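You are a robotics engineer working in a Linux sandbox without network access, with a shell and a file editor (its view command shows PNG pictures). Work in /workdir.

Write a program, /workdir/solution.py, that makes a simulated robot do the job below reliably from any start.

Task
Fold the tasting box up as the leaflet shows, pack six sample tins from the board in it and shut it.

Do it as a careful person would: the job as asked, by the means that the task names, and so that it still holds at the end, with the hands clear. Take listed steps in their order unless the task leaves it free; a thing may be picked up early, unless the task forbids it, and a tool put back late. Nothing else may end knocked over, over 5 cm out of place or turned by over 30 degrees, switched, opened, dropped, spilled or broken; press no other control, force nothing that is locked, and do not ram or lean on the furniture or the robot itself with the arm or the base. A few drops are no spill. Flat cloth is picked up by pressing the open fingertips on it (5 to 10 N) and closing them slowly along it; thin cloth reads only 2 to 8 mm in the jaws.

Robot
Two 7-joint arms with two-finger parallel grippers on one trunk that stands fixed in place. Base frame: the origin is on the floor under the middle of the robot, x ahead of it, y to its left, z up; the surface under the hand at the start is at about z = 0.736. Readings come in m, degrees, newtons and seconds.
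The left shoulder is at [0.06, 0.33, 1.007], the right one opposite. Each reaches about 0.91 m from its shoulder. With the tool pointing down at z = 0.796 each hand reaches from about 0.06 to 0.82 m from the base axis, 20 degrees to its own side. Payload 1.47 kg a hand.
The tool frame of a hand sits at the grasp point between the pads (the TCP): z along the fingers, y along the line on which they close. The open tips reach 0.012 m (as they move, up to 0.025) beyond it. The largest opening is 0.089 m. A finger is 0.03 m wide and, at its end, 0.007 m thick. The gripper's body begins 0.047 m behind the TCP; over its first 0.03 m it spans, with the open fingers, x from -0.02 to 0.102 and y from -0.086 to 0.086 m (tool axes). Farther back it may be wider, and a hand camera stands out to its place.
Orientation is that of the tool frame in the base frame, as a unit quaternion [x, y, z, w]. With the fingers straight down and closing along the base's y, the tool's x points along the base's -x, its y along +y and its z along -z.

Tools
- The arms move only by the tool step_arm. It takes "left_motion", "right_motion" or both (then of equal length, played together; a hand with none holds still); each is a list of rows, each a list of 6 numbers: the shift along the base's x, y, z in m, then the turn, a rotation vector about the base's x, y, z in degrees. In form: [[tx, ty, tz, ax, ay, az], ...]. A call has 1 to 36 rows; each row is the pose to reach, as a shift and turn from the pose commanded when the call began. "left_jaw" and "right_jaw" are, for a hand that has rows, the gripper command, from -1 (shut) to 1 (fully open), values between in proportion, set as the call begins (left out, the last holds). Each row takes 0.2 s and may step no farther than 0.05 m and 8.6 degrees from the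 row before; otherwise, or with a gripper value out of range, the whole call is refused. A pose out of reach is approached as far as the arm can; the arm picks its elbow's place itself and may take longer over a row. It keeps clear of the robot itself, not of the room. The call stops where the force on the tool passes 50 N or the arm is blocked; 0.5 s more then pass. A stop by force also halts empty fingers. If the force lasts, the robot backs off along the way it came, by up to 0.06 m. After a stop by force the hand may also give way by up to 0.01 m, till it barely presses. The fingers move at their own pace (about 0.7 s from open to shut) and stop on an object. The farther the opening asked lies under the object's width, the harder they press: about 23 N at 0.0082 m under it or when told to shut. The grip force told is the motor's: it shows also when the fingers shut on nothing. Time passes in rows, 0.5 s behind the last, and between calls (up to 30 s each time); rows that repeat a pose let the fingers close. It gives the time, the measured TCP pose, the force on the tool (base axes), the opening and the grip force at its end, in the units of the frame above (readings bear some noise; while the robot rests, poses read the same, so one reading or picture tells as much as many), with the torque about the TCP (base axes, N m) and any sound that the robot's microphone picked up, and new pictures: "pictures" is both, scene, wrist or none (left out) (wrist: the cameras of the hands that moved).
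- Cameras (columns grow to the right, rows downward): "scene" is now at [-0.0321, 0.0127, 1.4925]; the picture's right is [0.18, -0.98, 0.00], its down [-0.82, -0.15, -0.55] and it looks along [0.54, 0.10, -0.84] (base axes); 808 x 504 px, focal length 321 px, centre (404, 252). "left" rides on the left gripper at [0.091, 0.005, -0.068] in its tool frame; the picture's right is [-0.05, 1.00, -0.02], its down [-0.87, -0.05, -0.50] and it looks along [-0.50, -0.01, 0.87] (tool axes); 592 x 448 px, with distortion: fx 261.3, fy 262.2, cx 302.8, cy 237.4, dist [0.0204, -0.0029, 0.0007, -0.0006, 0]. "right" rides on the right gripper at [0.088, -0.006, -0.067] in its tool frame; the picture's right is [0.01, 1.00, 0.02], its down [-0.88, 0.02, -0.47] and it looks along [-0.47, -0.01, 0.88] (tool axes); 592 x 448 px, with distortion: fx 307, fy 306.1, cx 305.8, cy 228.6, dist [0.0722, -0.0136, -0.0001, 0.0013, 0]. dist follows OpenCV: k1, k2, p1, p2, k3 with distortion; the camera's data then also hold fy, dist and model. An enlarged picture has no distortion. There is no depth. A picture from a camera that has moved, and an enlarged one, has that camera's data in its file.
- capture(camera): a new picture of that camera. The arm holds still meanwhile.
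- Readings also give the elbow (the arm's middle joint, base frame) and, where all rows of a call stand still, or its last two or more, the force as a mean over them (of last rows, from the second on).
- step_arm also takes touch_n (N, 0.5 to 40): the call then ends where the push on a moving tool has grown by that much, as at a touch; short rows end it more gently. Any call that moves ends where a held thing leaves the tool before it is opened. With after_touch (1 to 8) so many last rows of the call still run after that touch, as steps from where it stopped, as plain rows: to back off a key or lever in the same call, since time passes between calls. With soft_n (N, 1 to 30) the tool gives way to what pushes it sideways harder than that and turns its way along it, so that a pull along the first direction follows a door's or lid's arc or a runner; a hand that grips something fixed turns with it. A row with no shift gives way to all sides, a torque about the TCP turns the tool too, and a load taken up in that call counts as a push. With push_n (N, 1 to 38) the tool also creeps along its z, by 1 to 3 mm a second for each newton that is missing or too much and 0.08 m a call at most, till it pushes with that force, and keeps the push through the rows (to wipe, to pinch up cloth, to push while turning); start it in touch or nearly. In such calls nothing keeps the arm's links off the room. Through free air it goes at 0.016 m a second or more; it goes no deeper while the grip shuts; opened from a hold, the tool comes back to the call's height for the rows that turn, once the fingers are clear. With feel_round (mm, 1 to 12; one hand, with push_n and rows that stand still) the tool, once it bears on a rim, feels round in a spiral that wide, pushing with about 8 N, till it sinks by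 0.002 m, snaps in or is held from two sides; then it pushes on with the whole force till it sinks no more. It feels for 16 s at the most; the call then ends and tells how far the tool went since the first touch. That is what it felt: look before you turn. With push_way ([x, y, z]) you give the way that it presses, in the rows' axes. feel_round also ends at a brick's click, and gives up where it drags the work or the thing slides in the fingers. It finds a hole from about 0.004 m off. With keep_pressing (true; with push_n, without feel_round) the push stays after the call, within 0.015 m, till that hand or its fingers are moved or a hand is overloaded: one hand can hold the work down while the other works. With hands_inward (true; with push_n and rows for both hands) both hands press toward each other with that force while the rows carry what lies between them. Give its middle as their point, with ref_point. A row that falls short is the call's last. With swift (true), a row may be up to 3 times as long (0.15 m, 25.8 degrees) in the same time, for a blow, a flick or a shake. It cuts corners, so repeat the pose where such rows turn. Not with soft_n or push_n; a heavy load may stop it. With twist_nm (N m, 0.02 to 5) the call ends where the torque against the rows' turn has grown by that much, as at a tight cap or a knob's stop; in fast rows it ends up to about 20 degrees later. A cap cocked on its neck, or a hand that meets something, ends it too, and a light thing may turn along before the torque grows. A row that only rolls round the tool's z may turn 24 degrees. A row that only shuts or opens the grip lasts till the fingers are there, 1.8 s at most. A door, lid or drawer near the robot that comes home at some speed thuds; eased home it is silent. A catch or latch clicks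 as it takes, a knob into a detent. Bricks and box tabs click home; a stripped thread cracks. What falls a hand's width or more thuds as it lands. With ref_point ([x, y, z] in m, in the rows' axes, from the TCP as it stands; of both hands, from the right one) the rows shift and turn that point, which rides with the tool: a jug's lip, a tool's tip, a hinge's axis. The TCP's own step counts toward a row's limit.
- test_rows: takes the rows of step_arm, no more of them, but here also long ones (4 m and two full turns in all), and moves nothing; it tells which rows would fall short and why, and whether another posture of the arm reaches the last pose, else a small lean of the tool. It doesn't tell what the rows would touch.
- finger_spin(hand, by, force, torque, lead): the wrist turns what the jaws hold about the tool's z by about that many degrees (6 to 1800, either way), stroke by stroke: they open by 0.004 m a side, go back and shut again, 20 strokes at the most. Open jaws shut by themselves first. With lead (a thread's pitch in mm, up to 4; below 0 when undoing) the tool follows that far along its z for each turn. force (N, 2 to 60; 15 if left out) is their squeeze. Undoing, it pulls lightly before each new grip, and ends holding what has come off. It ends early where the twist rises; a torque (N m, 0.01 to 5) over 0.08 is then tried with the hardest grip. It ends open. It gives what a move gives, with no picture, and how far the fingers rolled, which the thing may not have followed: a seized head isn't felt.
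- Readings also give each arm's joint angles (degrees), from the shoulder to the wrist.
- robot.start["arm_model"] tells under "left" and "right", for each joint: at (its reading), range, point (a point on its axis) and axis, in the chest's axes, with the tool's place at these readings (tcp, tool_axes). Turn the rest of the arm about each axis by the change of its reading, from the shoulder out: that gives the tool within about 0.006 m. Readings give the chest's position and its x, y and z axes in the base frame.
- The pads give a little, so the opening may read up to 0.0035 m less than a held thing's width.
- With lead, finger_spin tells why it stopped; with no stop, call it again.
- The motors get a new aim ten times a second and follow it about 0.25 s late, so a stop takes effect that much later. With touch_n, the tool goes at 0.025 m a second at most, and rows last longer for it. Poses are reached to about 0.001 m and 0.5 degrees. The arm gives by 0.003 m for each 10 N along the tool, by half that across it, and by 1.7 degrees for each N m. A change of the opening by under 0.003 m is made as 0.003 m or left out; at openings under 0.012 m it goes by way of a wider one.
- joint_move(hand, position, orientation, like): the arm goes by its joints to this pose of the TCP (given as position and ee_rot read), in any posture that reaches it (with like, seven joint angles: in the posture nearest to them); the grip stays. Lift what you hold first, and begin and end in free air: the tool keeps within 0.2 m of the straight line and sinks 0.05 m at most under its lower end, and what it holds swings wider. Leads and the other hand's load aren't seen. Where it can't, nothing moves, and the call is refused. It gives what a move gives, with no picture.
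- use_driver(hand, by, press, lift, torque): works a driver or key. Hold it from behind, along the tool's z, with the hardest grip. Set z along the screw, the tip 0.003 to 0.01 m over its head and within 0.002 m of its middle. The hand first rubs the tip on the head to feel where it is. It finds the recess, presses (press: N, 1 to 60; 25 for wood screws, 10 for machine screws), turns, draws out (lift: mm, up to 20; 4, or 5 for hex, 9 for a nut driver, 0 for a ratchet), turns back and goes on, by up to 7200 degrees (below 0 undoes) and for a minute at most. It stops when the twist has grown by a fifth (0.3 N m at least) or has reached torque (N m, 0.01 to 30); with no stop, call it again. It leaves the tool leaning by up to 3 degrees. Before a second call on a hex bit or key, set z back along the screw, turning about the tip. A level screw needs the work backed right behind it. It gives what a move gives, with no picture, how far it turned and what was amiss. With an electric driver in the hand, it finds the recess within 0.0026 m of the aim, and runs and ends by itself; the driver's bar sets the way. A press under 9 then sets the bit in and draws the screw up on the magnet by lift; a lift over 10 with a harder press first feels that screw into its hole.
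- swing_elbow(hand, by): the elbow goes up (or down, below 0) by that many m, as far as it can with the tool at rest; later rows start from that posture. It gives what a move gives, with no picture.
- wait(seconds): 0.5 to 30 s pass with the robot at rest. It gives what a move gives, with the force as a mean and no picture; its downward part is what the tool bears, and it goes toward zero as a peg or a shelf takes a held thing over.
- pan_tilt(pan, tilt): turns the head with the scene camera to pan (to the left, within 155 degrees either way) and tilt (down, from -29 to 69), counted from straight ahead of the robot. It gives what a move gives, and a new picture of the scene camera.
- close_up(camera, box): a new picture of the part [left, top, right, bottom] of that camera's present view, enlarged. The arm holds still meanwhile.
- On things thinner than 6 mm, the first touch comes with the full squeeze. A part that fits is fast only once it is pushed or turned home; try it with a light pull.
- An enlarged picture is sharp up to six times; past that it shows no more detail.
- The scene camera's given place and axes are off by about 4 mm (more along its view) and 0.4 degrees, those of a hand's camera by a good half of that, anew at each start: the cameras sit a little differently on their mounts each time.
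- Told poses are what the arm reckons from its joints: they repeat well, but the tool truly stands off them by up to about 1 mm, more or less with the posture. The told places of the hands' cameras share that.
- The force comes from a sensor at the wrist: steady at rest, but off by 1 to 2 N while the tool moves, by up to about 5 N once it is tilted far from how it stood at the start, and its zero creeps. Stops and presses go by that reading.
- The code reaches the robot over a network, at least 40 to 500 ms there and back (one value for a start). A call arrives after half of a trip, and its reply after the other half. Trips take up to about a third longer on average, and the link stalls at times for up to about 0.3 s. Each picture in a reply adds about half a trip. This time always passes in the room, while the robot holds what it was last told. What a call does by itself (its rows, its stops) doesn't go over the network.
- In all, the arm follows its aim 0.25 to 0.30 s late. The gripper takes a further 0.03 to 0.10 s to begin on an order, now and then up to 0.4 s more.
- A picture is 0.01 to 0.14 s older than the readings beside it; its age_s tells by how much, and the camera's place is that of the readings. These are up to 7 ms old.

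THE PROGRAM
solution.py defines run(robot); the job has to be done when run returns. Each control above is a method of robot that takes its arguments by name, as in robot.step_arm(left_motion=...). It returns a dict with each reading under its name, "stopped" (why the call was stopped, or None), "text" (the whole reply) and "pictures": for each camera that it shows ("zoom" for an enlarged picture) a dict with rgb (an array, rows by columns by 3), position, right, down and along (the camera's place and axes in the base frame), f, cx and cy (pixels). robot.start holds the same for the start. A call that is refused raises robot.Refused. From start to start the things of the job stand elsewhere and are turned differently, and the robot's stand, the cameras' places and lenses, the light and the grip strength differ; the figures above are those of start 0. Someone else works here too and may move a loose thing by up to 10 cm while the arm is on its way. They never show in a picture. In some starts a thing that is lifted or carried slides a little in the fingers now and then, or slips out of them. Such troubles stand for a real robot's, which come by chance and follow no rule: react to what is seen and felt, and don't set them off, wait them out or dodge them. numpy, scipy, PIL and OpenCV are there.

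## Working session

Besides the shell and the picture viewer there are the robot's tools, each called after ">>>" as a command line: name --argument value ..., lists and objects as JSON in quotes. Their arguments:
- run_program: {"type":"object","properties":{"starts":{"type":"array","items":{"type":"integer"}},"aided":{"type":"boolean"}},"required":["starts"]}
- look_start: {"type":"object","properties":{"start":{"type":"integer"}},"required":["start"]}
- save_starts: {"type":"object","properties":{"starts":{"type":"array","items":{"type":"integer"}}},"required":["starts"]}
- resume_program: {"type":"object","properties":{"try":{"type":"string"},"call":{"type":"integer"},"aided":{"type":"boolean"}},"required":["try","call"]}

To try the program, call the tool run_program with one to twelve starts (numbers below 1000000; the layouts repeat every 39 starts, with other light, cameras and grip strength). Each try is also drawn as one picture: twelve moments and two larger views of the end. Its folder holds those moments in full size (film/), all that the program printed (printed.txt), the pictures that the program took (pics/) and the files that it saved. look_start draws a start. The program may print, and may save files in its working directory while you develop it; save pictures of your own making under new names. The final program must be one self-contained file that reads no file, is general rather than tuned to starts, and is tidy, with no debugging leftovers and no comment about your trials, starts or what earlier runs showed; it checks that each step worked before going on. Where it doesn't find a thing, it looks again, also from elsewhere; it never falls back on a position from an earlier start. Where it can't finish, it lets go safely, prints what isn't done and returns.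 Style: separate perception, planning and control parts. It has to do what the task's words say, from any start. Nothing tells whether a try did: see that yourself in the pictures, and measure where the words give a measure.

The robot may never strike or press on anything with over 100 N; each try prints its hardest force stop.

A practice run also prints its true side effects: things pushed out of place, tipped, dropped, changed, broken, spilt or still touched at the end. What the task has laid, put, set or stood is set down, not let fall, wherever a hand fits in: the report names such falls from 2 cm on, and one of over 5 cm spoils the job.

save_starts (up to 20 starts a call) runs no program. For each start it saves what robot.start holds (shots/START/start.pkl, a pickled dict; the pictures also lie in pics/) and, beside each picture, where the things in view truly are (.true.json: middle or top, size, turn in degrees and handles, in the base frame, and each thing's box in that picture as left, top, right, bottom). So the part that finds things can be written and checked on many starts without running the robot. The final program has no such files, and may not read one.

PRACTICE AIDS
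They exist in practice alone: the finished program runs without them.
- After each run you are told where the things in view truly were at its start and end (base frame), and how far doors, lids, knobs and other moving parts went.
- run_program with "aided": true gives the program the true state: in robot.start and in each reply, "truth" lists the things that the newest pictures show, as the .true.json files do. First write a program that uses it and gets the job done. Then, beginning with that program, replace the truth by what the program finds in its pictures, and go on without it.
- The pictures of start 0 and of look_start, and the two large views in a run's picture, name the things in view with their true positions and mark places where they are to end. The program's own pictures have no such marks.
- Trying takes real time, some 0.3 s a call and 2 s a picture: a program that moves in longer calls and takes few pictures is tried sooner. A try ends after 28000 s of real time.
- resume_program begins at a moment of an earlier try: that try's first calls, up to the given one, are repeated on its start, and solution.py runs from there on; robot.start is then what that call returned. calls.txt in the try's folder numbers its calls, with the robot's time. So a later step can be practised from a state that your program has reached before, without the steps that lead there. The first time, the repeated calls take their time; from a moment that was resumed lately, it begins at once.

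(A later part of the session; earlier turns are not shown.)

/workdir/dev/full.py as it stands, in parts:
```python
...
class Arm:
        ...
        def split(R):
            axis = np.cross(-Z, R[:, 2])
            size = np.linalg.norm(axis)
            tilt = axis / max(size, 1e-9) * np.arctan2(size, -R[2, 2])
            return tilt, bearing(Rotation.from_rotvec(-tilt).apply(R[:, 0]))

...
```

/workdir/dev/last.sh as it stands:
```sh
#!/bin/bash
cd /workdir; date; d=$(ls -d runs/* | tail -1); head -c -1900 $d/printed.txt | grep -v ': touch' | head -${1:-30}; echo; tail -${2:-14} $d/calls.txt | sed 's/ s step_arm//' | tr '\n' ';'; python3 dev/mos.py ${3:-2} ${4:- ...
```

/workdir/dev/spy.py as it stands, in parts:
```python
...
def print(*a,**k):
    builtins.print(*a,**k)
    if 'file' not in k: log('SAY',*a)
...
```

>>> run_program --starts '[113,114,115,116,127,128,131,138]'

```text
start 113: the program ran to its end; ended at 681 s after 379 calls; force stops 0; side effects: none; picture: runs/084_start113/film.png
truly, at the start (base frame, m): tasting box middle [0.515, 0.165, 0.743], turned -25.0 degrees; sample tin middle [0.557, -0.157, 0.763], turned -45.0 degrees; tasting box inside top [0.516, 0.167, 0.745], turned -25.0 degrees; sample tin middle [0.418, -0.187, 0.763], turned -180.0 degrees; sample tin middle [0.37, -0.101, 0.763], turned 66.0 degrees; sample tin middle [0.49, -0.18, 0.763], turned 47.0 degrees; sample tin middle [0.455, -0.132, 0.763], turned -175.0 degrees; sample tin middle [0.529, -0.076, 0.763], turned -123.0 degrees; tasting box left side middle [0.415, 0.213, 0.743], turned to 0.0 degrees (shut 90.0, open 0.0); tasting box left front ear middle [0.375, 0.127, 0.743], turned to -0.0 degrees (shut 90.0, open 0.0);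 tasting box front wall middle [0.475, 0.081, 0.743], turned to -0.0 degrees (shut 90.0, open 0.0); board middle [0.47, -0.143, 0.747], turned -79.0 degrees; tasting box left back ear middle [0.455, 0.296, 0.743], turned to 0.0 degrees (shut 90.0, open 0.0); tasting box wall top middle [0.463, 0.056, 0.743], turned to -0.0 degrees (shut 90.0, open 0.0); tasting box back wall middle [0.555, 0.25, 0.743], turned to -0.0 degrees (shut 90.0, open 0.0); tasting box inner wall middle [0.452, 0.032, 0.743], turned to 0.0 degrees (shut 90.0, open 0.0)
truly, at the end (base frame, m): tasting box middle [0.482, 0.126, 0.743], turned -4.0 degrees; sample tin middle [0.536, 0.153, 0.755], turned -122.0 degrees; tasting box inside top [0.482, 0.128, 0.745], turned -4.0 degrees; sample tin middle [0.432, 0.16, 0.755], turned 68.0 degrees; sample tin middle [0.484, 0.156, 0.755], turned -143.0 degrees; sample tin middle [0.532, 0.099, 0.755], turned -53.0 degrees; sample tin middle [0.428, 0.106, 0.755], turned 47.0 degrees; cone burr middle [0.608, -0.508, 0.756], turned -105.0 degrees; burr spring middle [0.516, -0.494, 0.748], turned -37.0 degrees; copper hopper middle [0.715, -0.454, 0.759], turned -79.0 degrees; napkin middle [0.452, 0.675, 0.761], its own corners [[0.452, 0.672, 0.742], [0.497, 0.593, 0.757], [0.52, 0.655, 0.742], [0.368, 0.784, 0.773]], 25% lying open; ring burr middle [0.477, -0.569, 0.751], turned -46.0 degrees; board middle [0.47, -0.143, 0.747], turned -79.0 degrees; tasting box back wall middle [0.486, 0.195, 0.768], turned to 89.9 degrees (shut 90.0, open 0.0); tasting box right back ear middle [0.545, 0.188, 0.768], turned to 89.6 degrees (shut 90.0, open 0.0); tasting box left back ear middle [0.426, 0.196, 0.768], turned to 89.6 degrees (shut 90.0, open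 0.0)
truly, parts that move: tasting box left side turns from 90 (shut) to 0 (open) degrees: 0 at the start, 0 to 159.8 on the way, 89.3 at the end; tasting box left front ear turns from 90 (shut) to 0 (open) degrees: -0 at the start, -74.9 to 94.9 on the way, 89.6 at the end; tasting box front wall turns from 90 (shut) to 0 (open) degrees: -0 at the start, -0 to 90.6 on the way, 89.4 at the end; tasting box left back ear turns from 90 (shut) to 0 (open) degrees: 0 at the start, -74.9 to 90 on the way, 89.6 at the end; tasting box wall top turns from 90 (shut) to 0 (open) degrees: -0 at the start, -0 to 97.3 on the way, 85.3 at the end; tasting box back wall turns from 90 (shut) to 0 (open) degrees: -0 at the start, -0.1 to 90.5 on the way, 89.9 at the end; tasting box inner wall turns from 90 (shut) to 0 (open) degrees: 0 at the start, 0 to 109 on the way, 93.8 at the end; tasting box lid flap turns from 90 (shut) to 0 (open) degrees: 0 at the start, 0 to 140.2 on the way, 87.1 at the end
The box is folded, packed and shut.

start 114: the program ran to its end; ended at 669 s after 413 calls; force stops 0; side effects: none; picture: runs/084_start114/film.png
truly, at the start (base frame, m): tasting box middle [0.556, 0.15, 0.747], turned 36.0 degrees; sample tin middle [0.608, -0.077, 0.766], turned 172.0 degrees; tasting box inside top [0.555, 0.151, 0.748], turned 36.0 degrees; sample tin middle [0.447, -0.124, 0.766], turned 41.0 degrees; sample tin middle [0.465, -0.177, 0.766], turned 19.0 degrees; sample tin middle [0.513, -0.109, 0.766], turned -53.0 degrees; sample tin middle [0.598, -0.172, 0.766], turned -127.0 degrees; sample tin middle [0.537, -0.168, 0.766], turned 160.0 degrees; board middle [0.53, -0.143, 0.75], turned -83.0 degrees; tasting box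 left back ear middle [0.412, 0.159, 0.747], turned to 0.0 degrees (shut 90.0, open 0.0); tasting box left side middle [0.467, 0.084, 0.747], turned to 0.0 degrees (shut 90.0, open 0.0); tasting box back wall middle [0.501, 0.225, 0.747], turned to -0.0 degrees (shut 90.0, open 0.0); tasting box left lid wing middle [0.366, 0.239, 0.747], turned to 0.0 degrees (shut 90.0, open 0.0); burr spring middle [0.483, -0.452, 0.751], turned -114.0 degrees; tasting box lid middle [0.449, 0.296, 0.747], turned to -0.0 degrees (shut 90.0, open 0.0); tasting box left front ear middle [0.524, 0.008, 0.747], turned to -0.0 degrees (shut 90.0, open 0.0)
truly, at the end (base frame, m): tasting box middle [0.489, 0.12, 0.747], turned -19.0 degrees; sample tin middle [0.548, 0.13, 0.758], turned 159.0 degrees; tasting box inside top [0.49, 0.122, 0.748], turned -19.0 degrees; sample tin middle [0.448, 0.164, 0.758], turned -77.0 degrees; sample tin middle [0.498, 0.149, 0.758], turned -152.0 degrees; sample tin middle [0.528, 0.081, 0.758], turned 26.0 degrees; sample tin middle [0.431, 0.114, 0.758], turned 145.0 degrees; sample tin middle [0.481, 0.097, 0.758], turned 5.0 degrees; burr spring middle [0.483, -0.452, 0.751], turned -114.0 degrees; napkin middle [0.641, 0.651, 0.764], its own corners [[0.64, 0.648, 0.746], [0.671, 0.563, 0.76], [0.704, 0.62, 0.746], [0.577, 0.773, 0.776]], 25% lying open; cone burr middle [0.625, -0.525, 0.758], turned -50.0 degrees; ring burr middle [0.533, -0.559, 0.754], turned -124.0 degrees; copper hopper middle [0.739, -0.555, 0.763], turned -119.0 degrees; board middle [0.53, -0.143, 0.75], turned -83.0 degrees; tasting box left back ear middle [0.454, 0.202, 0.771], turned to 89.5 degrees (shut 90.0, open 0.0); tasting box back wall middle [0.512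, 0.186, 0.771], turned to 89.5 degrees (shut 90.0, open 0.0)
truly, parts that move: tasting box left back ear turns from 90 (shut) to 0 (open) degrees: 0 at the start, -73.7 to 90 on the way, 89.5 at the end; tasting box left side turns from 90 (shut) to 0 (open) degrees: 0 at the start, 0 to 159.6 on the way, 89.2 at the end; tasting box back wall turns from 90 (shut) to 0 (open) degrees: -0 at the start, -0.1 to 90.5 on the way, 89.5 at the end; tasting box left lid wing turns from 90 (shut) to 0 (open) degrees: 0 at the start, 0 to 158.2 on the way, 91 at the end; tasting box lid turns from 90 (shut) to 0 (open) degrees: -0 at the start, -0 to 93.4 on the way, 93.4 at the end; tasting box left front ear turns from 90 (shut) to 0 (open) degrees: -0 at the start, -73.8 to 91.4 on the way, 89.6 at the end; tasting box right lid wing turns from 90 (shut) to 0 (open) degrees: 0 at the start, -0.2 to 157 on the way, 89.8 at the end; tasting box lid flap turns from 90 (shut) to 0 (open) degrees: 0 at the start, 0 to 139.6 on the way, 86.6 at the end
The box is folded, packed and shut.

start 115: the program ran to its end; ended at 792 s after 404 calls; force stops 0; side effects: none; picture: runs/084_start115/film.png
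truly, at the start (base frame, m): tasting box middle [0.464, 0.178, 0.738], turned -116.0 degrees; sample tin middle [0.457, -0.127, 0.757], turned -41.0 degrees; tasting box inside top [0.466, 0.177, 0.74], turned -116.0 degrees; sample tin middle [0.532, -0.125, 0.757], turned 28.0 degrees; sample tin middle [0.549, -0.176, 0.757], turned -127.0 degrees; sample tin middle [0.623, -0.183, 0.757], turned -97.0 degrees; sample tin middle [0.482, -0.243, 0.757], turned 25.0 degrees; sample tin middle [0.569, -0.079, 0.757], turned -97.0 degrees; tasting box right side middle [0.415, 0.079, 0.738], turned to 0.0 degrees (shut 90.0, open 0.0); tasting box right back ear middle [0.498, 0.038, 0.738], turned to 0.0 degrees (shut 90.0, open 0.0); tasting box back wall middle [0.548, 0.136, 0.738], turned to -0.0 degrees (shut 90.0, open 0.0); board middle [0.539, -0.15, 0.742], turned -66.0 degrees; tasting box right front ear middle [0.33, 0.121, 0.738], turned to -0.0 degrees (shut 90.0, open 0.0); tasting box front wall middle [0.381, 0.219, 0.738], turned to -0.0 degrees (shut 90.0, open 0.0); tasting box wall top middle [0.356, 0.232, 0.738], turned to -0.0 degrees (shut 90.0, open 0.0); tasting box inner wall middle [0.332, 0.244, 0.738], turned to 0.0 degrees (shut 90.0, open 0.0)
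truly, at the end (base frame, m): tasting box middle [0.442, 0.159, 0.738], turned -22.0 degrees; tasting box inside top [0.443, 0.16, 0.74], turned -22.0 degrees; sample tin middle [0.405, 0.206, 0.75], turned 12.0 degrees; sample tin middle [0.453, 0.187, 0.75], turned -59.0 degrees; burr spring middle [0.657, -0.491, 0.742], turned -35.0 degrees; ring burr middle [0.587, -0.537, 0.746], turned -123.0 degrees; napkin middle [0.395, 0.672, 0.756], its own corners [[0.395, 0.67, 0.737], [0.451, 0.598, 0.752], [0.465, 0.663, 0.737], [0.296, 0.769, 0.768]], 25% lying open; cone burr middle [0.751, -0.533, 0.751], turned -50.0 degrees; board middle [0.539, -0.15, 0.742], turned -66.0 degrees; copper hopper middle [0.843, -0.448, 0.754], turned -30.0 degrees; tasting box back wall middle [0.468, 0.224, 0.762], turned to 87.3 degrees (shut 90.0, open 0.0); tasting box left back ear middle [0.411, 0.242, 0.762], turned to 89.4 degrees (shut 90.0, open 0.0); tasting box right back ear middle [0.522, 0.198, 0.762], turned to 89.4 degrees (shut 90.0, open 0.0); tasting box lid middle [0.445, 0.165, 0.787], turned to 92.2 degrees (shut 90.0, open 0.0)
truly, parts that move: tasting box right side turns from 90 (shut) to 0 (open) degrees: 0 at the start, 0 to 159.9 on the way, 89.6 at the end; tasting box right back ear turns from 90 (shut) to 0 (open) degrees: 0 at the start, -75.2 to 90 on the way, 89.4 at the end; tasting box back wall turns from 90 (shut) to 0 (open) degrees: -0 at the start, -0.1 to 90.5 on the way, 87.3 at the end; tasting box right front ear turns from 90 (shut) to 0 (open) degrees: -0 at the start, -75.2 to 94.2 on the way, 89.6 at the end; tasting box front wall turns from 90 (shut) to 0 (open) degrees: -0 at the start, -0 to 90.6 on the way, 89.4 at the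 end; tasting box wall top turns from 90 (shut) to 0 (open) degrees: -0 at the start, -0 to 97.2 on the way, 87.6 at the end; tasting box inner wall turns from 90 (shut) to 0 (open) degrees: 0 at the start, 0 to 109.4 on the way, 91.5 at the end; tasting box left front ear turns from 90 (shut) to 0 (open) degrees: -0 at the start, -74.9 to 94.6 on the way, 89.6 at the end
The box is folded, packed and shut.

start 116: the program ran to its end; ended at 671 s after 385 calls; force stops 0; side effects: none; picture: runs/084_start116/film.png
truly, at the start (base frame, m): tasting box middle [0.429, 0.091, 0.741], turned -34.0 degrees; sample tin middle [0.36, -0.221, 0.76], turned 139.0 degrees; tasting box inside top [0.43, 0.093, 0.742], turned -34.0 degrees; sample tin middle [0.542, -0.15, 0.76], turned 146.0 degrees; sample tin middle [0.468, -0.214, 0.76], turned 28.0 degrees; sample tin middle [0.527, -0.208, 0.76], turned 122.0 degrees; sample tin middle [0.443, -0.145, 0.76], turned -66.0 degrees; sample tin middle [0.387, -0.154, 0.76], turned 62.0 degrees; board middle [0.449, -0.188, 0.744], turned -94.0 degrees; tasting box right side middle [0.52, 0.029, 0.741], turned to 0.0 degrees (shut 90.0, open 0.0); tasting box front wall middle [0.376, 0.014, 0.741], turned to -0.0 degrees (shut 90.0, open 0.0); tasting box back wall middle [0.482, 0.169, 0.741], turned to -0.0 degrees (shut 90.0, open 0.0); tasting box right front ear middle [0.467, -0.049, 0.741], turned to -0.0 degrees (shut 90.0, open 0.0); tasting box right back ear middle [0.573, 0.106, 0.741], turned to 0.0 degrees (shut 90.0, open 0.0); tasting box wall top middle [0.361, -0.008, 0.741], turned to -0.0 degrees (shut 90.0, open 0.0); tasting box inner wall middle [0.346, -0.03, 0.741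], turned to 0.0 degrees (shut 90.0, open 0.0)
truly, at the end (base frame, m): tasting box middle [0.466, 0.137, 0.741], turned -10.0 degrees; sample tin middle [0.523, 0.157, 0.753], turned 160.0 degrees; tasting box inside top [0.467, 0.139, 0.742], turned -10.0 degrees; sample tin middle [0.421, 0.176, 0.753], turned -100.0 degrees; sample tin middle [0.471, 0.166, 0.753], turned 57.0 degrees; sample tin middle [0.513, 0.103, 0.753], turned 87.0 degrees; sample tin middle [0.411, 0.122, 0.753], turned 23.0 degrees; sample tin middle [0.462, 0.113, 0.753], turned 133.0 degrees; napkin middle [0.399, 0.616, 0.758], its own corners [[0.399, 0.614, 0.74], [0.446, 0.535, 0.755], [0.468, 0.598, 0.74], [0.314, 0.725, 0.77]], 25% lying open; cone burr middle [0.614, -0.566, 0.753], turned -104.0 degrees; ring burr middle [0.547, -0.591, 0.749], turned -102.0 degrees; burr spring middle [0.473, -0.571, 0.745], turned -136.0 degrees; board middle [0.449, -0.188, 0.744], turned -94.0 degrees; copper hopper middle [0.684, -0.6, 0.758], turned -100.0 degrees; tasting box back wall middle [0.479, 0.206, 0.765], turned to 88.5 degrees (shut 90.0, open 0.0); tasting box right back ear middle [0.537, 0.191, 0.765], turned to 89.5 degrees (shut 90.0, open 0.0)
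truly, parts that move: tasting box right side turns from 90 (shut) to 0 (open) degrees: 0 at the start, 0 to 159.8 on the way, 89.1 at the end; tasting box front wall turns from 90 (shut) to 0 (open) degrees: -0 at the start, -0 to 90.6 on the way, 89.4 at the end; tasting box back wall turns from 90 (shut) to 0 (open) degrees: -0 at the start, -0.1 to 90.5 on the way, 88.5 at the end; tasting box right front ear turns from 90 (shut) to 0 (open) degrees: -0 at the start, -74.9 to 92.6 on the way, 89.6 at the end; tasting box right back ear turns from 90 (shut) to 0 (open) degrees: 0 at the start, -74.8 to 90 on the way, 89.5 at the end; tasting box wall top turns from 90 (shut) to 0 (open) degrees: -0 at the start, -0.1 to 98.1 on the way, 87.8 at the end; tasting box inner wall turns from 90 (shut) to 0 (open) degrees: 0 at the start, 0 to 109 on the way, 91.4 at the end; tasting box lid flap turns from 90 (shut) to 0 (open) degrees: 0 at the start, 0 to 139.2 on the way, 85.4 at the end
The box is folded, packed and shut.

start 127: the program ran to its end; ended at 646 s after 393 calls; force stops 0; side effects: none; picture: runs/084_start127/film.png
truly, at the start (base frame, m): tasting box middle [0.497, 0.179, 0.734], turned -108.0 degrees; sample tin middle [0.463, -0.13, 0.754], turned 47.0 degrees; tasting box inside top [0.499, 0.179, 0.736], turned -108.0 degrees; sample tin middle [0.628, -0.164, 0.754], turned -14.0 degrees; sample tin middle [0.617, -0.083, 0.754], turned -22.0 degrees; sample tin middle [0.531, -0.125, 0.754], turned -87.0 degrees; sample tin middle [0.578, -0.17, 0.754], turned 75.0 degrees; sample tin middle [0.496, -0.196, 0.754], turned 78.0 degrees; tasting box front wall middle [0.408, 0.209, 0.734], turned to -0.0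 degrees (shut 90.0, open 0.0); tasting box wall top middle [0.382, 0.218, 0.734], turned to -0.0 degrees (shut 90.0, open 0.0); tasting box inner wall middle [0.357, 0.226, 0.734], turned to 0.0 degrees (shut 90.0, open 0.0); tasting box left side middle [0.532, 0.284, 0.734], turned to 0.0 degrees (shut 90.0, open 0.0); tasting box left front ear middle [0.442, 0.314, 0.734], turned to -0.0 degrees (shut 90.0, open 0.0); tasting box right side middle [0.462, 0.074, 0.734], turned to 0.0 degrees (shut 90.0, open 0.0); tasting box right front ear middle [0.372, 0.105, 0.734], turned to -0.0 degrees (shut 90.0, open 0.0); tasting box back wall middle [0.585, 0.15, 0.734], turned to -0.0 degrees (shut 90.0, open 0.0)
truly, at the end (base frame, m): tasting box middle [0.452, 0.141, 0.734], turned -17.0 degrees; sample tin middle [0.509, 0.156, 0.746], turned -34.0 degrees; tasting box inside top [0.453, 0.143, 0.736], turned -17.0 degrees; sample tin middle [0.414, 0.182, 0.746], turned -98.0 degrees; sample tin middle [0.462, 0.17, 0.746], turned -64.0 degrees; sample tin middle [0.495, 0.104, 0.746], turned 36.0 degrees; sample tin middle [0.444, 0.118, 0.746], turned 67.0 degrees; burr spring middle [0.679, -0.436, 0.739], turned -55.0 degrees; ring burr middle [0.671, -0.518, 0.742], turned -117.0 degrees; napkin middle [0.386, 0.648, 0.752], its own corners [[0.386, 0.646, 0.733], [0.447, 0.578, 0.748], [0.457, 0.643, 0.733], [0.281, 0.738, 0.763]], 25% lying open; cone burr middle [0.769, -0.465, 0.746], turned -73.0 degrees; board middle [0.56, -0.157, 0.738], turned -72.0 degrees; copper hopper middle [0.863, -0.407, 0.752], turned -104.0 degrees; tasting box back wall middle [0.473, 0.208, 0.758], turned to 87.4 degrees (shut 90.0, open 0.0); tasting box left back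 ear middle [0.414, 0.222, 0.758], turned to 89.4 degrees (shut 90.0, open 0.0); tasting box right back ear middle [0.529, 0.187, 0.758], turned to 89.4 degrees (shut 90.0, open 0.0)
truly, parts that move: tasting box front wall turns from 90 (shut) to 0 (open) degrees: -0 at the start, -0 to 90.6 on the way, 89.4 at the end; tasting box wall top turns from 90 (shut) to 0 (open) degrees: -0 at the start, -0 to 98.1 on the way, 86.7 at the end; tasting box inner wall turns from 90 (shut) to 0 (open) degrees: 0 at the start, 0 to 109.7 on the way, 92.4 at the end; tasting box left side turns from 90 (shut) to 0 (open) degrees: 0 at the start, 0 to 159.4 on the way, 89.6 at the end; tasting box left front ear turns from 90 (shut) to 0 (open) degrees: -0 at the start, -73.5 to 93.1 on the way, 89.6 at the end; tasting box right side turns from 90 (shut) to 0 (open) degrees: 0 at the start, 0 to 159.9 on the way, 89.7 at the end; tasting box right front ear turns from 90 (shut) to 0 (open) degrees: -0 at the start, -75.2 to 93.1 on the way, 89.6 at the end; tasting box back wall turns from 90 (shut) to 0 (open) degrees: -0 at the start, -0.1 to 90.5 on the way, 87.4 at the end
The box is folded, packed and shut.

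start 128: the program ran to its end; ended at 817 s after 429 calls; force stops 0; side effects: none; picture: runs/084_start128/film.png
truly, at the start (base frame, m): tasting box middle [0.619, 0.048, 0.744], turned 26.0 degrees; sample tin middle [0.663, -0.264, 0.763], turned 117.0 degrees; tasting box inside top [0.618, 0.049, 0.745], turned 26.0 degrees; sample tin middle [0.58, -0.236, 0.763], turned -81.0 degrees; sample tin middle [0.659, -0.194, 0.763], turned -30.0 degrees; sample tin middle [0.483, -0.27, 0.763], turned 139.0 degrees; sample tin middle [0.476, -0.168, 0.763], turned -44.0 degrees; sample tin middle [0.546, -0.175, 0.763], turned 62.0 degrees; board middle [0.576, -0.221, 0.748], turned -88.0 degrees; tasting box left back ear middle [0.479, 0.082, 0.744], turned to 0.0 degrees (shut 90.0, open 0.0); burr spring middle [0.496, -0.582, 0.749], turned -119.0 degrees; tasting box left lid wing middle [0.448, 0.169, 0.744], turned to 0.0 degrees (shut 90.0, open 0.0); tasting box left side middle [0.52, -0.001, 0.744], turned to 0.0 degrees (shut 90.0, open 0.0); tasting box left front ear middle [0.562, -0.086, 0.744], turned to -0.0 degrees (shut 90.0, open 0.0); tasting box back wall middle [0.578, 0.132, 0.744], turned to -0.0 degrees (shut 90.0, open 0.0); tasting box lid middle [0.539, 0.21, 0.744], turned to 0.0 degrees (shut 90.0, open 0.0)
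truly, at the end (base frame, m): tasting box middle [0.566, 0.024, 0.744], turned 6.0 degrees; sample tin middle [0.616, 0.055, 0.756], turned -33.0 degrees; tasting box inside top [0.566, 0.026, 0.745], turned 6.0 degrees; sample tin middle [0.511, 0.047, 0.756], turned 73.0 degrees; sample tin middle [0.563, 0.052, 0.756], turned -19.0 degrees; napkin middle [0.633, 0.566, 0.762], its own corners [[0.633, 0.564, 0.743], [0.665, 0.479, 0.758], [0.697, 0.537, 0.743], [0.567, 0.687, 0.773]], 25% lying open; board middle [0.576, -0.221, 0.748], turned -87.0 degrees; burr spring middle [0.496, -0.582, 0.749], turned -119.0 degrees; ring burr middle [0.473, -0.657, 0.751], turned -67.0 degrees; tasting box wall top middle [0.572, -0.042, 0.792], turned to 85.0 degrees (shut 90.0, open 0.0); cone burr middle [0.596, -0.687, 0.756], turned -84.0 degrees; copper hopper middle [0.697, -0.682, 0.762], turned -149.0 degrees; tasting box front wall middle [0.573, -0.045, 0.768], turned to 89.4 degrees (shut 90.0, open 0.0); tasting box left front ear middle [0.515, -0.047, 0.768], turned to 89.6 degrees (shut 90.0, open 0.0); tasting box inner wall middle [0.572, -0.038, 0.769], turned to 94.1 degrees (shut 90.0, open 0.0); tasting box lid flap middle [0.572, -0.034, 0.774], turned to 87.4 degrees (shut 90.0, open 0.0)
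truly, parts that move: tasting box left back ear turns from 90 (shut) to 0 (open) degrees: 0 at the start, -74.6 to 90 on the way, 89.4 at the end; tasting box left lid wing turns from 90 (shut) to 0 (open) degrees: 0 at the start, 0 to 157.7 on the way, 91.6 at the end; tasting box left side turns from 90 (shut) to 0 (open) degrees: 0 at the start, 0 to 159.6 on the way, 89.4 at the end; tasting box left front ear turns from 90 (shut) to 0 (open) degrees: -0 at the start, -74.6 to 93.4 on the way, 89.6 at the end; tasting box back wall turns from 90 (shut) to 0 (open) degrees: -0 at the start, -0.1 to 90.5 on the way, 87.3 at the end; tasting box lid turns from 90 (shut) to 0 (open) degrees: 0 at the start, -0.1 to 92.5 on the way, 92.1 at the end; tasting box lid flap turns from 90 (shut) to 0 (open) degrees: 0 at the start, 0 to 138.5 on the way, 87.4 at the end; tasting box right lid wing turns from 90 (shut) to 0 (open) degrees: 0 at the start, 0 to 158.1 on the way, 92 at the end
The box is folded, packed and shut.

start 131: the program ran to its end; ended at 760 s after 440 calls; force stops 0; side effects: none; picture: runs/084_start131/film.png
truly, at the start (base frame, m): tasting box middle [0.518, 0.314, 0.738], turned -84.0 degrees; sample tin middle [0.651, -0.004, 0.757], turned -154.0 degrees; tasting box inside top [0.52, 0.314, 0.74], turned -84.0 degrees; sample tin middle [0.489, -0.025, 0.757], turned -74.0 degrees; sample tin middle [0.555, -0.004, 0.757], turned -29.0 degrees; sample tin middle [0.616, 0.084, 0.757], turned 39.0 degrees; sample tin middle [0.603, -0.044, 0.757], turned -8.0 degrees; sample tin middle [0.576, -0.099, 0.757], turned 0.0 degrees; board middle [0.59, -0.015, 0.742], turned -48.0 degrees; tasting box inner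 wall middle [0.371, 0.299, 0.738], turned to 0.0 degrees (shut 90.0, open 0.0); tasting box wall top middle [0.398, 0.302, 0.738], turned to -0.0 degrees (shut 90.0, open 0.0); tasting box front wall middle [0.425, 0.304, 0.738], turned to -0.0 degrees (shut 90.0, open 0.0); tasting box right front ear middle [0.435, 0.194, 0.738], turned to -0.0 degrees (shut 90.0, open 0.0); tasting box right side middle [0.529, 0.204, 0.738], turned to 0.0 degrees (shut 90.0, open 0.0); burr spring middle [0.673, -0.264, 0.743], turned -112.0 degrees; tasting box left front ear middle [0.413, 0.414, 0.738], turned to -0.0 degrees (shut 90.0, open 0.0)
truly, at the end (base frame, m): tasting box middle [0.472, 0.158, 0.738], turned -10.0 degrees; tasting box inside top [0.472, 0.16, 0.74], turned -10.0 degrees; sample tin middle [0.427, 0.195, 0.751], turned -54.0 degrees; sample tin middle [0.516, 0.125, 0.751], turned -79.0 degrees; sample tin middle [0.467, 0.134, 0.751], turned -5.0 degrees; burr spring middle [0.673, -0.264, 0.743], turned -112.0 degrees; ring burr middle [0.768, -0.388, 0.745], turned -113.0 degrees; cone burr middle [0.818, -0.322, 0.75], turned -98.0 degrees; tasting box back wall middle [0.484, 0.227, 0.763], turned to 87.3 degrees (shut 90.0, open 0.0); tasting box right back ear middle [0.542, 0.212, 0.762], turned to 89.4 degrees (shut 90.0, open 0.0); tasting box left back ear middle [0.425, 0.234, 0.763], turned to 89.4 degrees (shut 90.0, open 0.0); napkin middle [0.405, 0.803, 0.756], its own corners [[0.406, 0.801, 0.737], [0.467, 0.733, 0.752], [0.476, 0.799, 0.737], [0.3, 0.892, 0.768]], 25% lying open; tasting box lid middle [0.473, 0.165, 0.786], turned to 92.6 degrees (shut 90.0, open 0.0)
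truly, parts that move: tasting box inner wall turns from 90 (shut) to 0 (open) degrees: 0 at the start, 0 to 109.8 on the way, 95.5 at the end; tasting box wall top turns from 90 (shut) to 0 (open) degrees: -0 at the start, -0.1 to 96.9 on the way, 83.6 at the end; tasting box front wall turns from 90 (shut) to 0 (open) degrees: -0 at the start, -0 to 90.5 on the way, 89.4 at the end; tasting box right front ear turns from 90 (shut) to 0 (open) degrees: -0 at the start, -74.9 to 94 on the way, 89.6 at the end; tasting box right side turns from 90 (shut) to 0 (open) degrees: 0 at the start, 0 to 159.8 on the way, 89.8 at the end; tasting box left front ear turns from 90 (shut) to 0 (open) degrees: -0 at the start, -74.6 to 94 on the way, 89.6 at the end; tasting box left side turns from 90 (shut) to 0 (open) degrees: 0 at the start, 0 to 159.8 on the way, 89.6 at the end; tasting box left back ear turns from 90 (shut) to 0 (open) degrees: 0 at the start, -74.5 to 90 on the way, 89.4 at the end
The box is folded, packed and shut.

start 138: the program ran to its end; ended at 737 s after 433 calls; force stops 0; side effects: none; picture: runs/084_start138/film.png
truly, at the start (base frame, m): tasting box middle [0.428, 0.338, 0.735], turned -81.0 degrees; sample tin middle [0.613, 0.092, 0.753], turned 163.0 degrees; tasting box inside top [0.43, 0.338, 0.736], turned -81.0 degrees; sample tin middle [0.535, 0.118, 0.753], turned -142.0 degrees; sample tin middle [0.466, -0.024, 0.753], turned -50.0 degrees; sample tin middle [0.549, 0.016, 0.753], turned -27.0 degrees; sample tin middle [0.439, 0.082, 0.753], turned 106.0 degrees; sample tin middle [0.624, 0.006, 0.753], turned 7.0 degrees; board middle [0.534, 0.052, 0.738], turned -82.0 degrees; tasting box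 front wall middle [0.336, 0.324, 0.735], turned to -0.0 degrees (shut 90.0, open 0.0); tasting box left side middle [0.411, 0.447, 0.735], turned to -0.0 degrees (shut 90.0, open 0.0); tasting box wall top middle [0.309, 0.319, 0.735], turned to -0.0 degrees (shut 90.0, open 0.0); tasting box left front ear middle [0.317, 0.433, 0.735], turned to -0.0 degrees (shut 90.0, open 0.0); tasting box inner wall middle [0.282, 0.315, 0.735], turned to -0.0 degrees (shut 90.0, open 0.0); tasting box back wall middle [0.52, 0.352, 0.735], turned to -0.0 degrees (shut 90.0, open 0.0); tasting box right side middle [0.445, 0.229, 0.735], turned to 0.0 degrees (shut 90.0, open 0.0)
truly, at the end (base frame, m): tasting box middle [0.383, 0.24, 0.735], turned -30.0 degrees; sample tin middle [0.443, 0.241, 0.746], turned 107.0 degrees; tasting box inside top [0.384, 0.242, 0.736], turned -30.0 degrees; sample tin middle [0.399, 0.268, 0.746], turned -75.0 degrees; sample tin middle [0.327, 0.249, 0.746], turned 138.0 degrees; sample tin middle [0.371, 0.224, 0.746], turned -11.0 degrees; ring burr middle [0.665, -0.299, 0.743], turned -104.0 degrees; cone burr middle [0.731, -0.329, 0.748], turned -57.0 degrees; burr spring middle [0.72, -0.262, 0.739], turned -121.0 degrees; tasting box back wall middle [0.418, 0.301, 0.759], turned to 87.3 degrees (shut 90.0, open 0.0); tasting box left back ear middle [0.364, 0.327, 0.759], turned to 89.4 degrees (shut 90.0, open 0.0); tasting box right back ear middle [0.467, 0.268, 0.759], turned to 89.4 degrees (shut 90.0, open 0.0); tasting box lid middle [0.386, 0.246, 0.783], turned to 92.4 degrees (shut 90.0, open 0.0); copper hopper middle [0.866, -0.29, 0.751], turned -19.0 degrees; tasting box left lid wing middle [0.314, 0.285, 0.765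], turned to 91.2 degrees (shut 90.0, open 0.0); tasting box right lid wing middle [0.456, 0.203, 0.765], turned to 91.2 degrees (shut 90.0, open 0.0)
truly, parts that move: tasting box front wall turns from 90 (shut) to 0 (open) degrees: -0 at the start, -0 to 90.5 on the way, 89.4 at the end; tasting box left side turns from 90 (shut) to 0 (open) degrees: -0 at the start, -0 to 159.9 on the way, 89.3 at the end; tasting box wall top turns from 90 (shut) to 0 (open) degrees: -0 at the start, -0.1 to 97.6 on the way, 82.8 at the end; tasting box left front ear turns from 90 (shut) to 0 (open) degrees: -0 at the start, -75 to 93.1 on the way, 89.6 at the end; tasting box inner wall turns from 90 (shut) to 0 (open) degrees: -0 at the start, -0 to 109.1 on the way, 96.3 at the end; tasting box back wall turns from 90 (shut) to 0 (open) degrees: -0 at the start, -0.1 to 90.5 on the way, 87.3 at the end; tasting box right side turns from 90 (shut) to 0 (open) degrees: 0 at the start, 0 to 160.1 on the way, 89.8 at the end; tasting box left back ear turns from 90 (shut) to 0 (open) degrees: 0 at the start, -75 to 90 on the way, 89.4 at the end
The box is folded, packed and shut.
```

```bash
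cd /workdir && ls runs/084_start113 runs/084_start113/film && ls runs/084_start113/pics | tail -20; cat dev/mos.py
```

```text
runs/084_start113:
calls.txt
film
film.png
pics
printed.txt
solution.py

runs/084_start113/film:
00_0s.png
01_25s.png
02_46s.png
03_83s.png
04_127s.png
05_185s.png
06_234s.png
07_317s.png
08_417s.png
09_546s.png
10_608s.png
11_681s.png
369_right.json
369_right.png
375_zoom.json
375_zoom.png
381_right.json
381_right.png
388_zoom.json
388_zoom.png
395_right.json
395_right.png
397_zoom.json
397_zoom.png
398_zoom.json
398_zoom.png
400_zoom.json
400_zoom.png
404_zoom.json
404_zoom.png
425_zoom.json
425_zoom.png
import sys,cv2,numpy as np,glob
# usage: mos.py cols scale files...
cols=int(sys.argv[1]); sc=float(sys.argv[2]); ims=[]
for f in sys.argv[3:]:
    im=cv2.imread(f); im=cv2.resize(im,None,fx=sc,fy=sc,interpolation=cv2.INTER_AREA if sc<1 else cv2.INTER_CUBIC)
    cv2.putText(im,f.split('/')[-1][:-4],(4,14),0,0.5,(0,255,255),1); ims.append(im)
H=max(i.shape[0] for i in ims); W=max(i.shape[1] for i in ims); rows=-(-len(ims)//cols)
o=np.zeros((rows*H,cols*W,3),np.uint8)
for k,i in enumerate(ims): o[k//cols*H:k//cols*H+i.shape[0],k%cols*W:k%cols*W+i.shape[1]]=i
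cv2.imwrite('/workdir/view/a.png',o)
```

View /workdir/runs/084_start138/film.png

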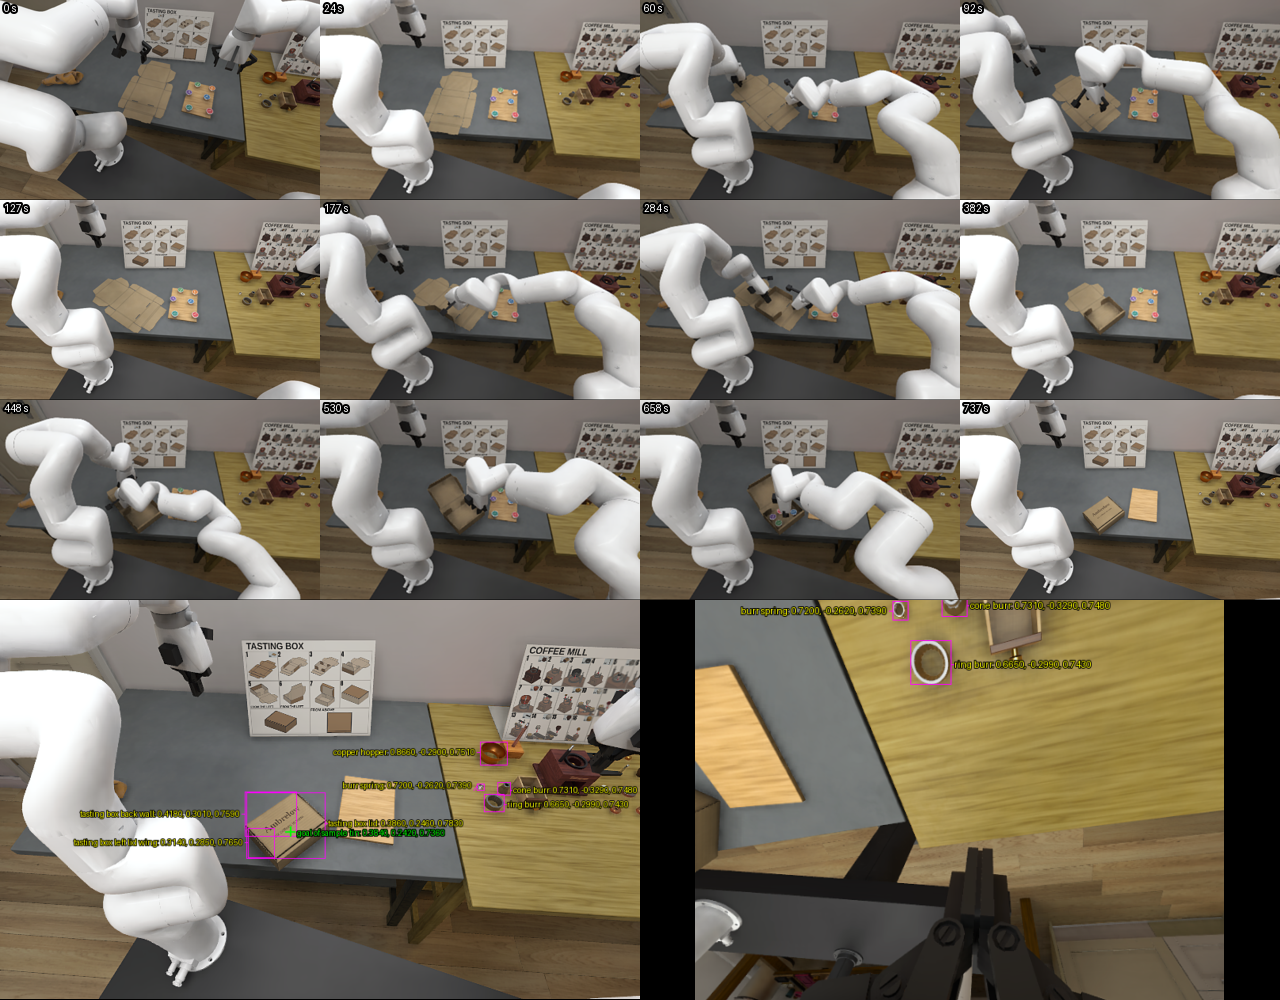

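```bash
cd /workdir && cat > dev/ends.py <<'E'
import sys,glob,cv2,numpy as np
# ends.py RUN: last look into the box and last picture of each start
tiles=[]
for d in sorted(glob.glob('/workdir/runs/%s_*'%sys.argv[1])):
    a=cv2.imread(sorted(glob.glob(d+'/pics/*_right.png'))[-1]); b=cv2.imread(sorted(glob.glob(d+'/pics/*_zoom.png'))[-1])
    a=cv2.resize(a,(264,200),interpolation=cv2.INTER_AREA); b=cv2.resize(b[:, 140:],(265,200),interpolation=cv2.INTER_AREA)
    t=np.hstack([a,b]); cv2.putText(t,d.split('start')[-1],(4,16),0,0.6,(0,255,255),2); tiles.append(t)
    print(d.split('/')[-1],open(d+'/printed.txt').read().strip().replace('\n',' | '))
while len(tiles)%3: tiles.append(tiles[0]*0)
cv2.imwrite('/workdir/view/a.png',np.vstack([np.hstack(tiles[k:k+3]) for k in range(0,len(tiles),3)]))
E
python3 dev/ends.py 084
```

```text
084_start113 The box is folded, packed and shut.
084_start114 The box is folded, packed and shut.
084_start115 The box is folded, packed and shut.
084_start116 The box is folded, packed and shut.
084_start127 The box is folded, packed and shut.
084_start128 The box is folded, packed and shut.
084_start131 The box is folded, packed and shut.
084_start138 The box is folded, packed and shut.
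```

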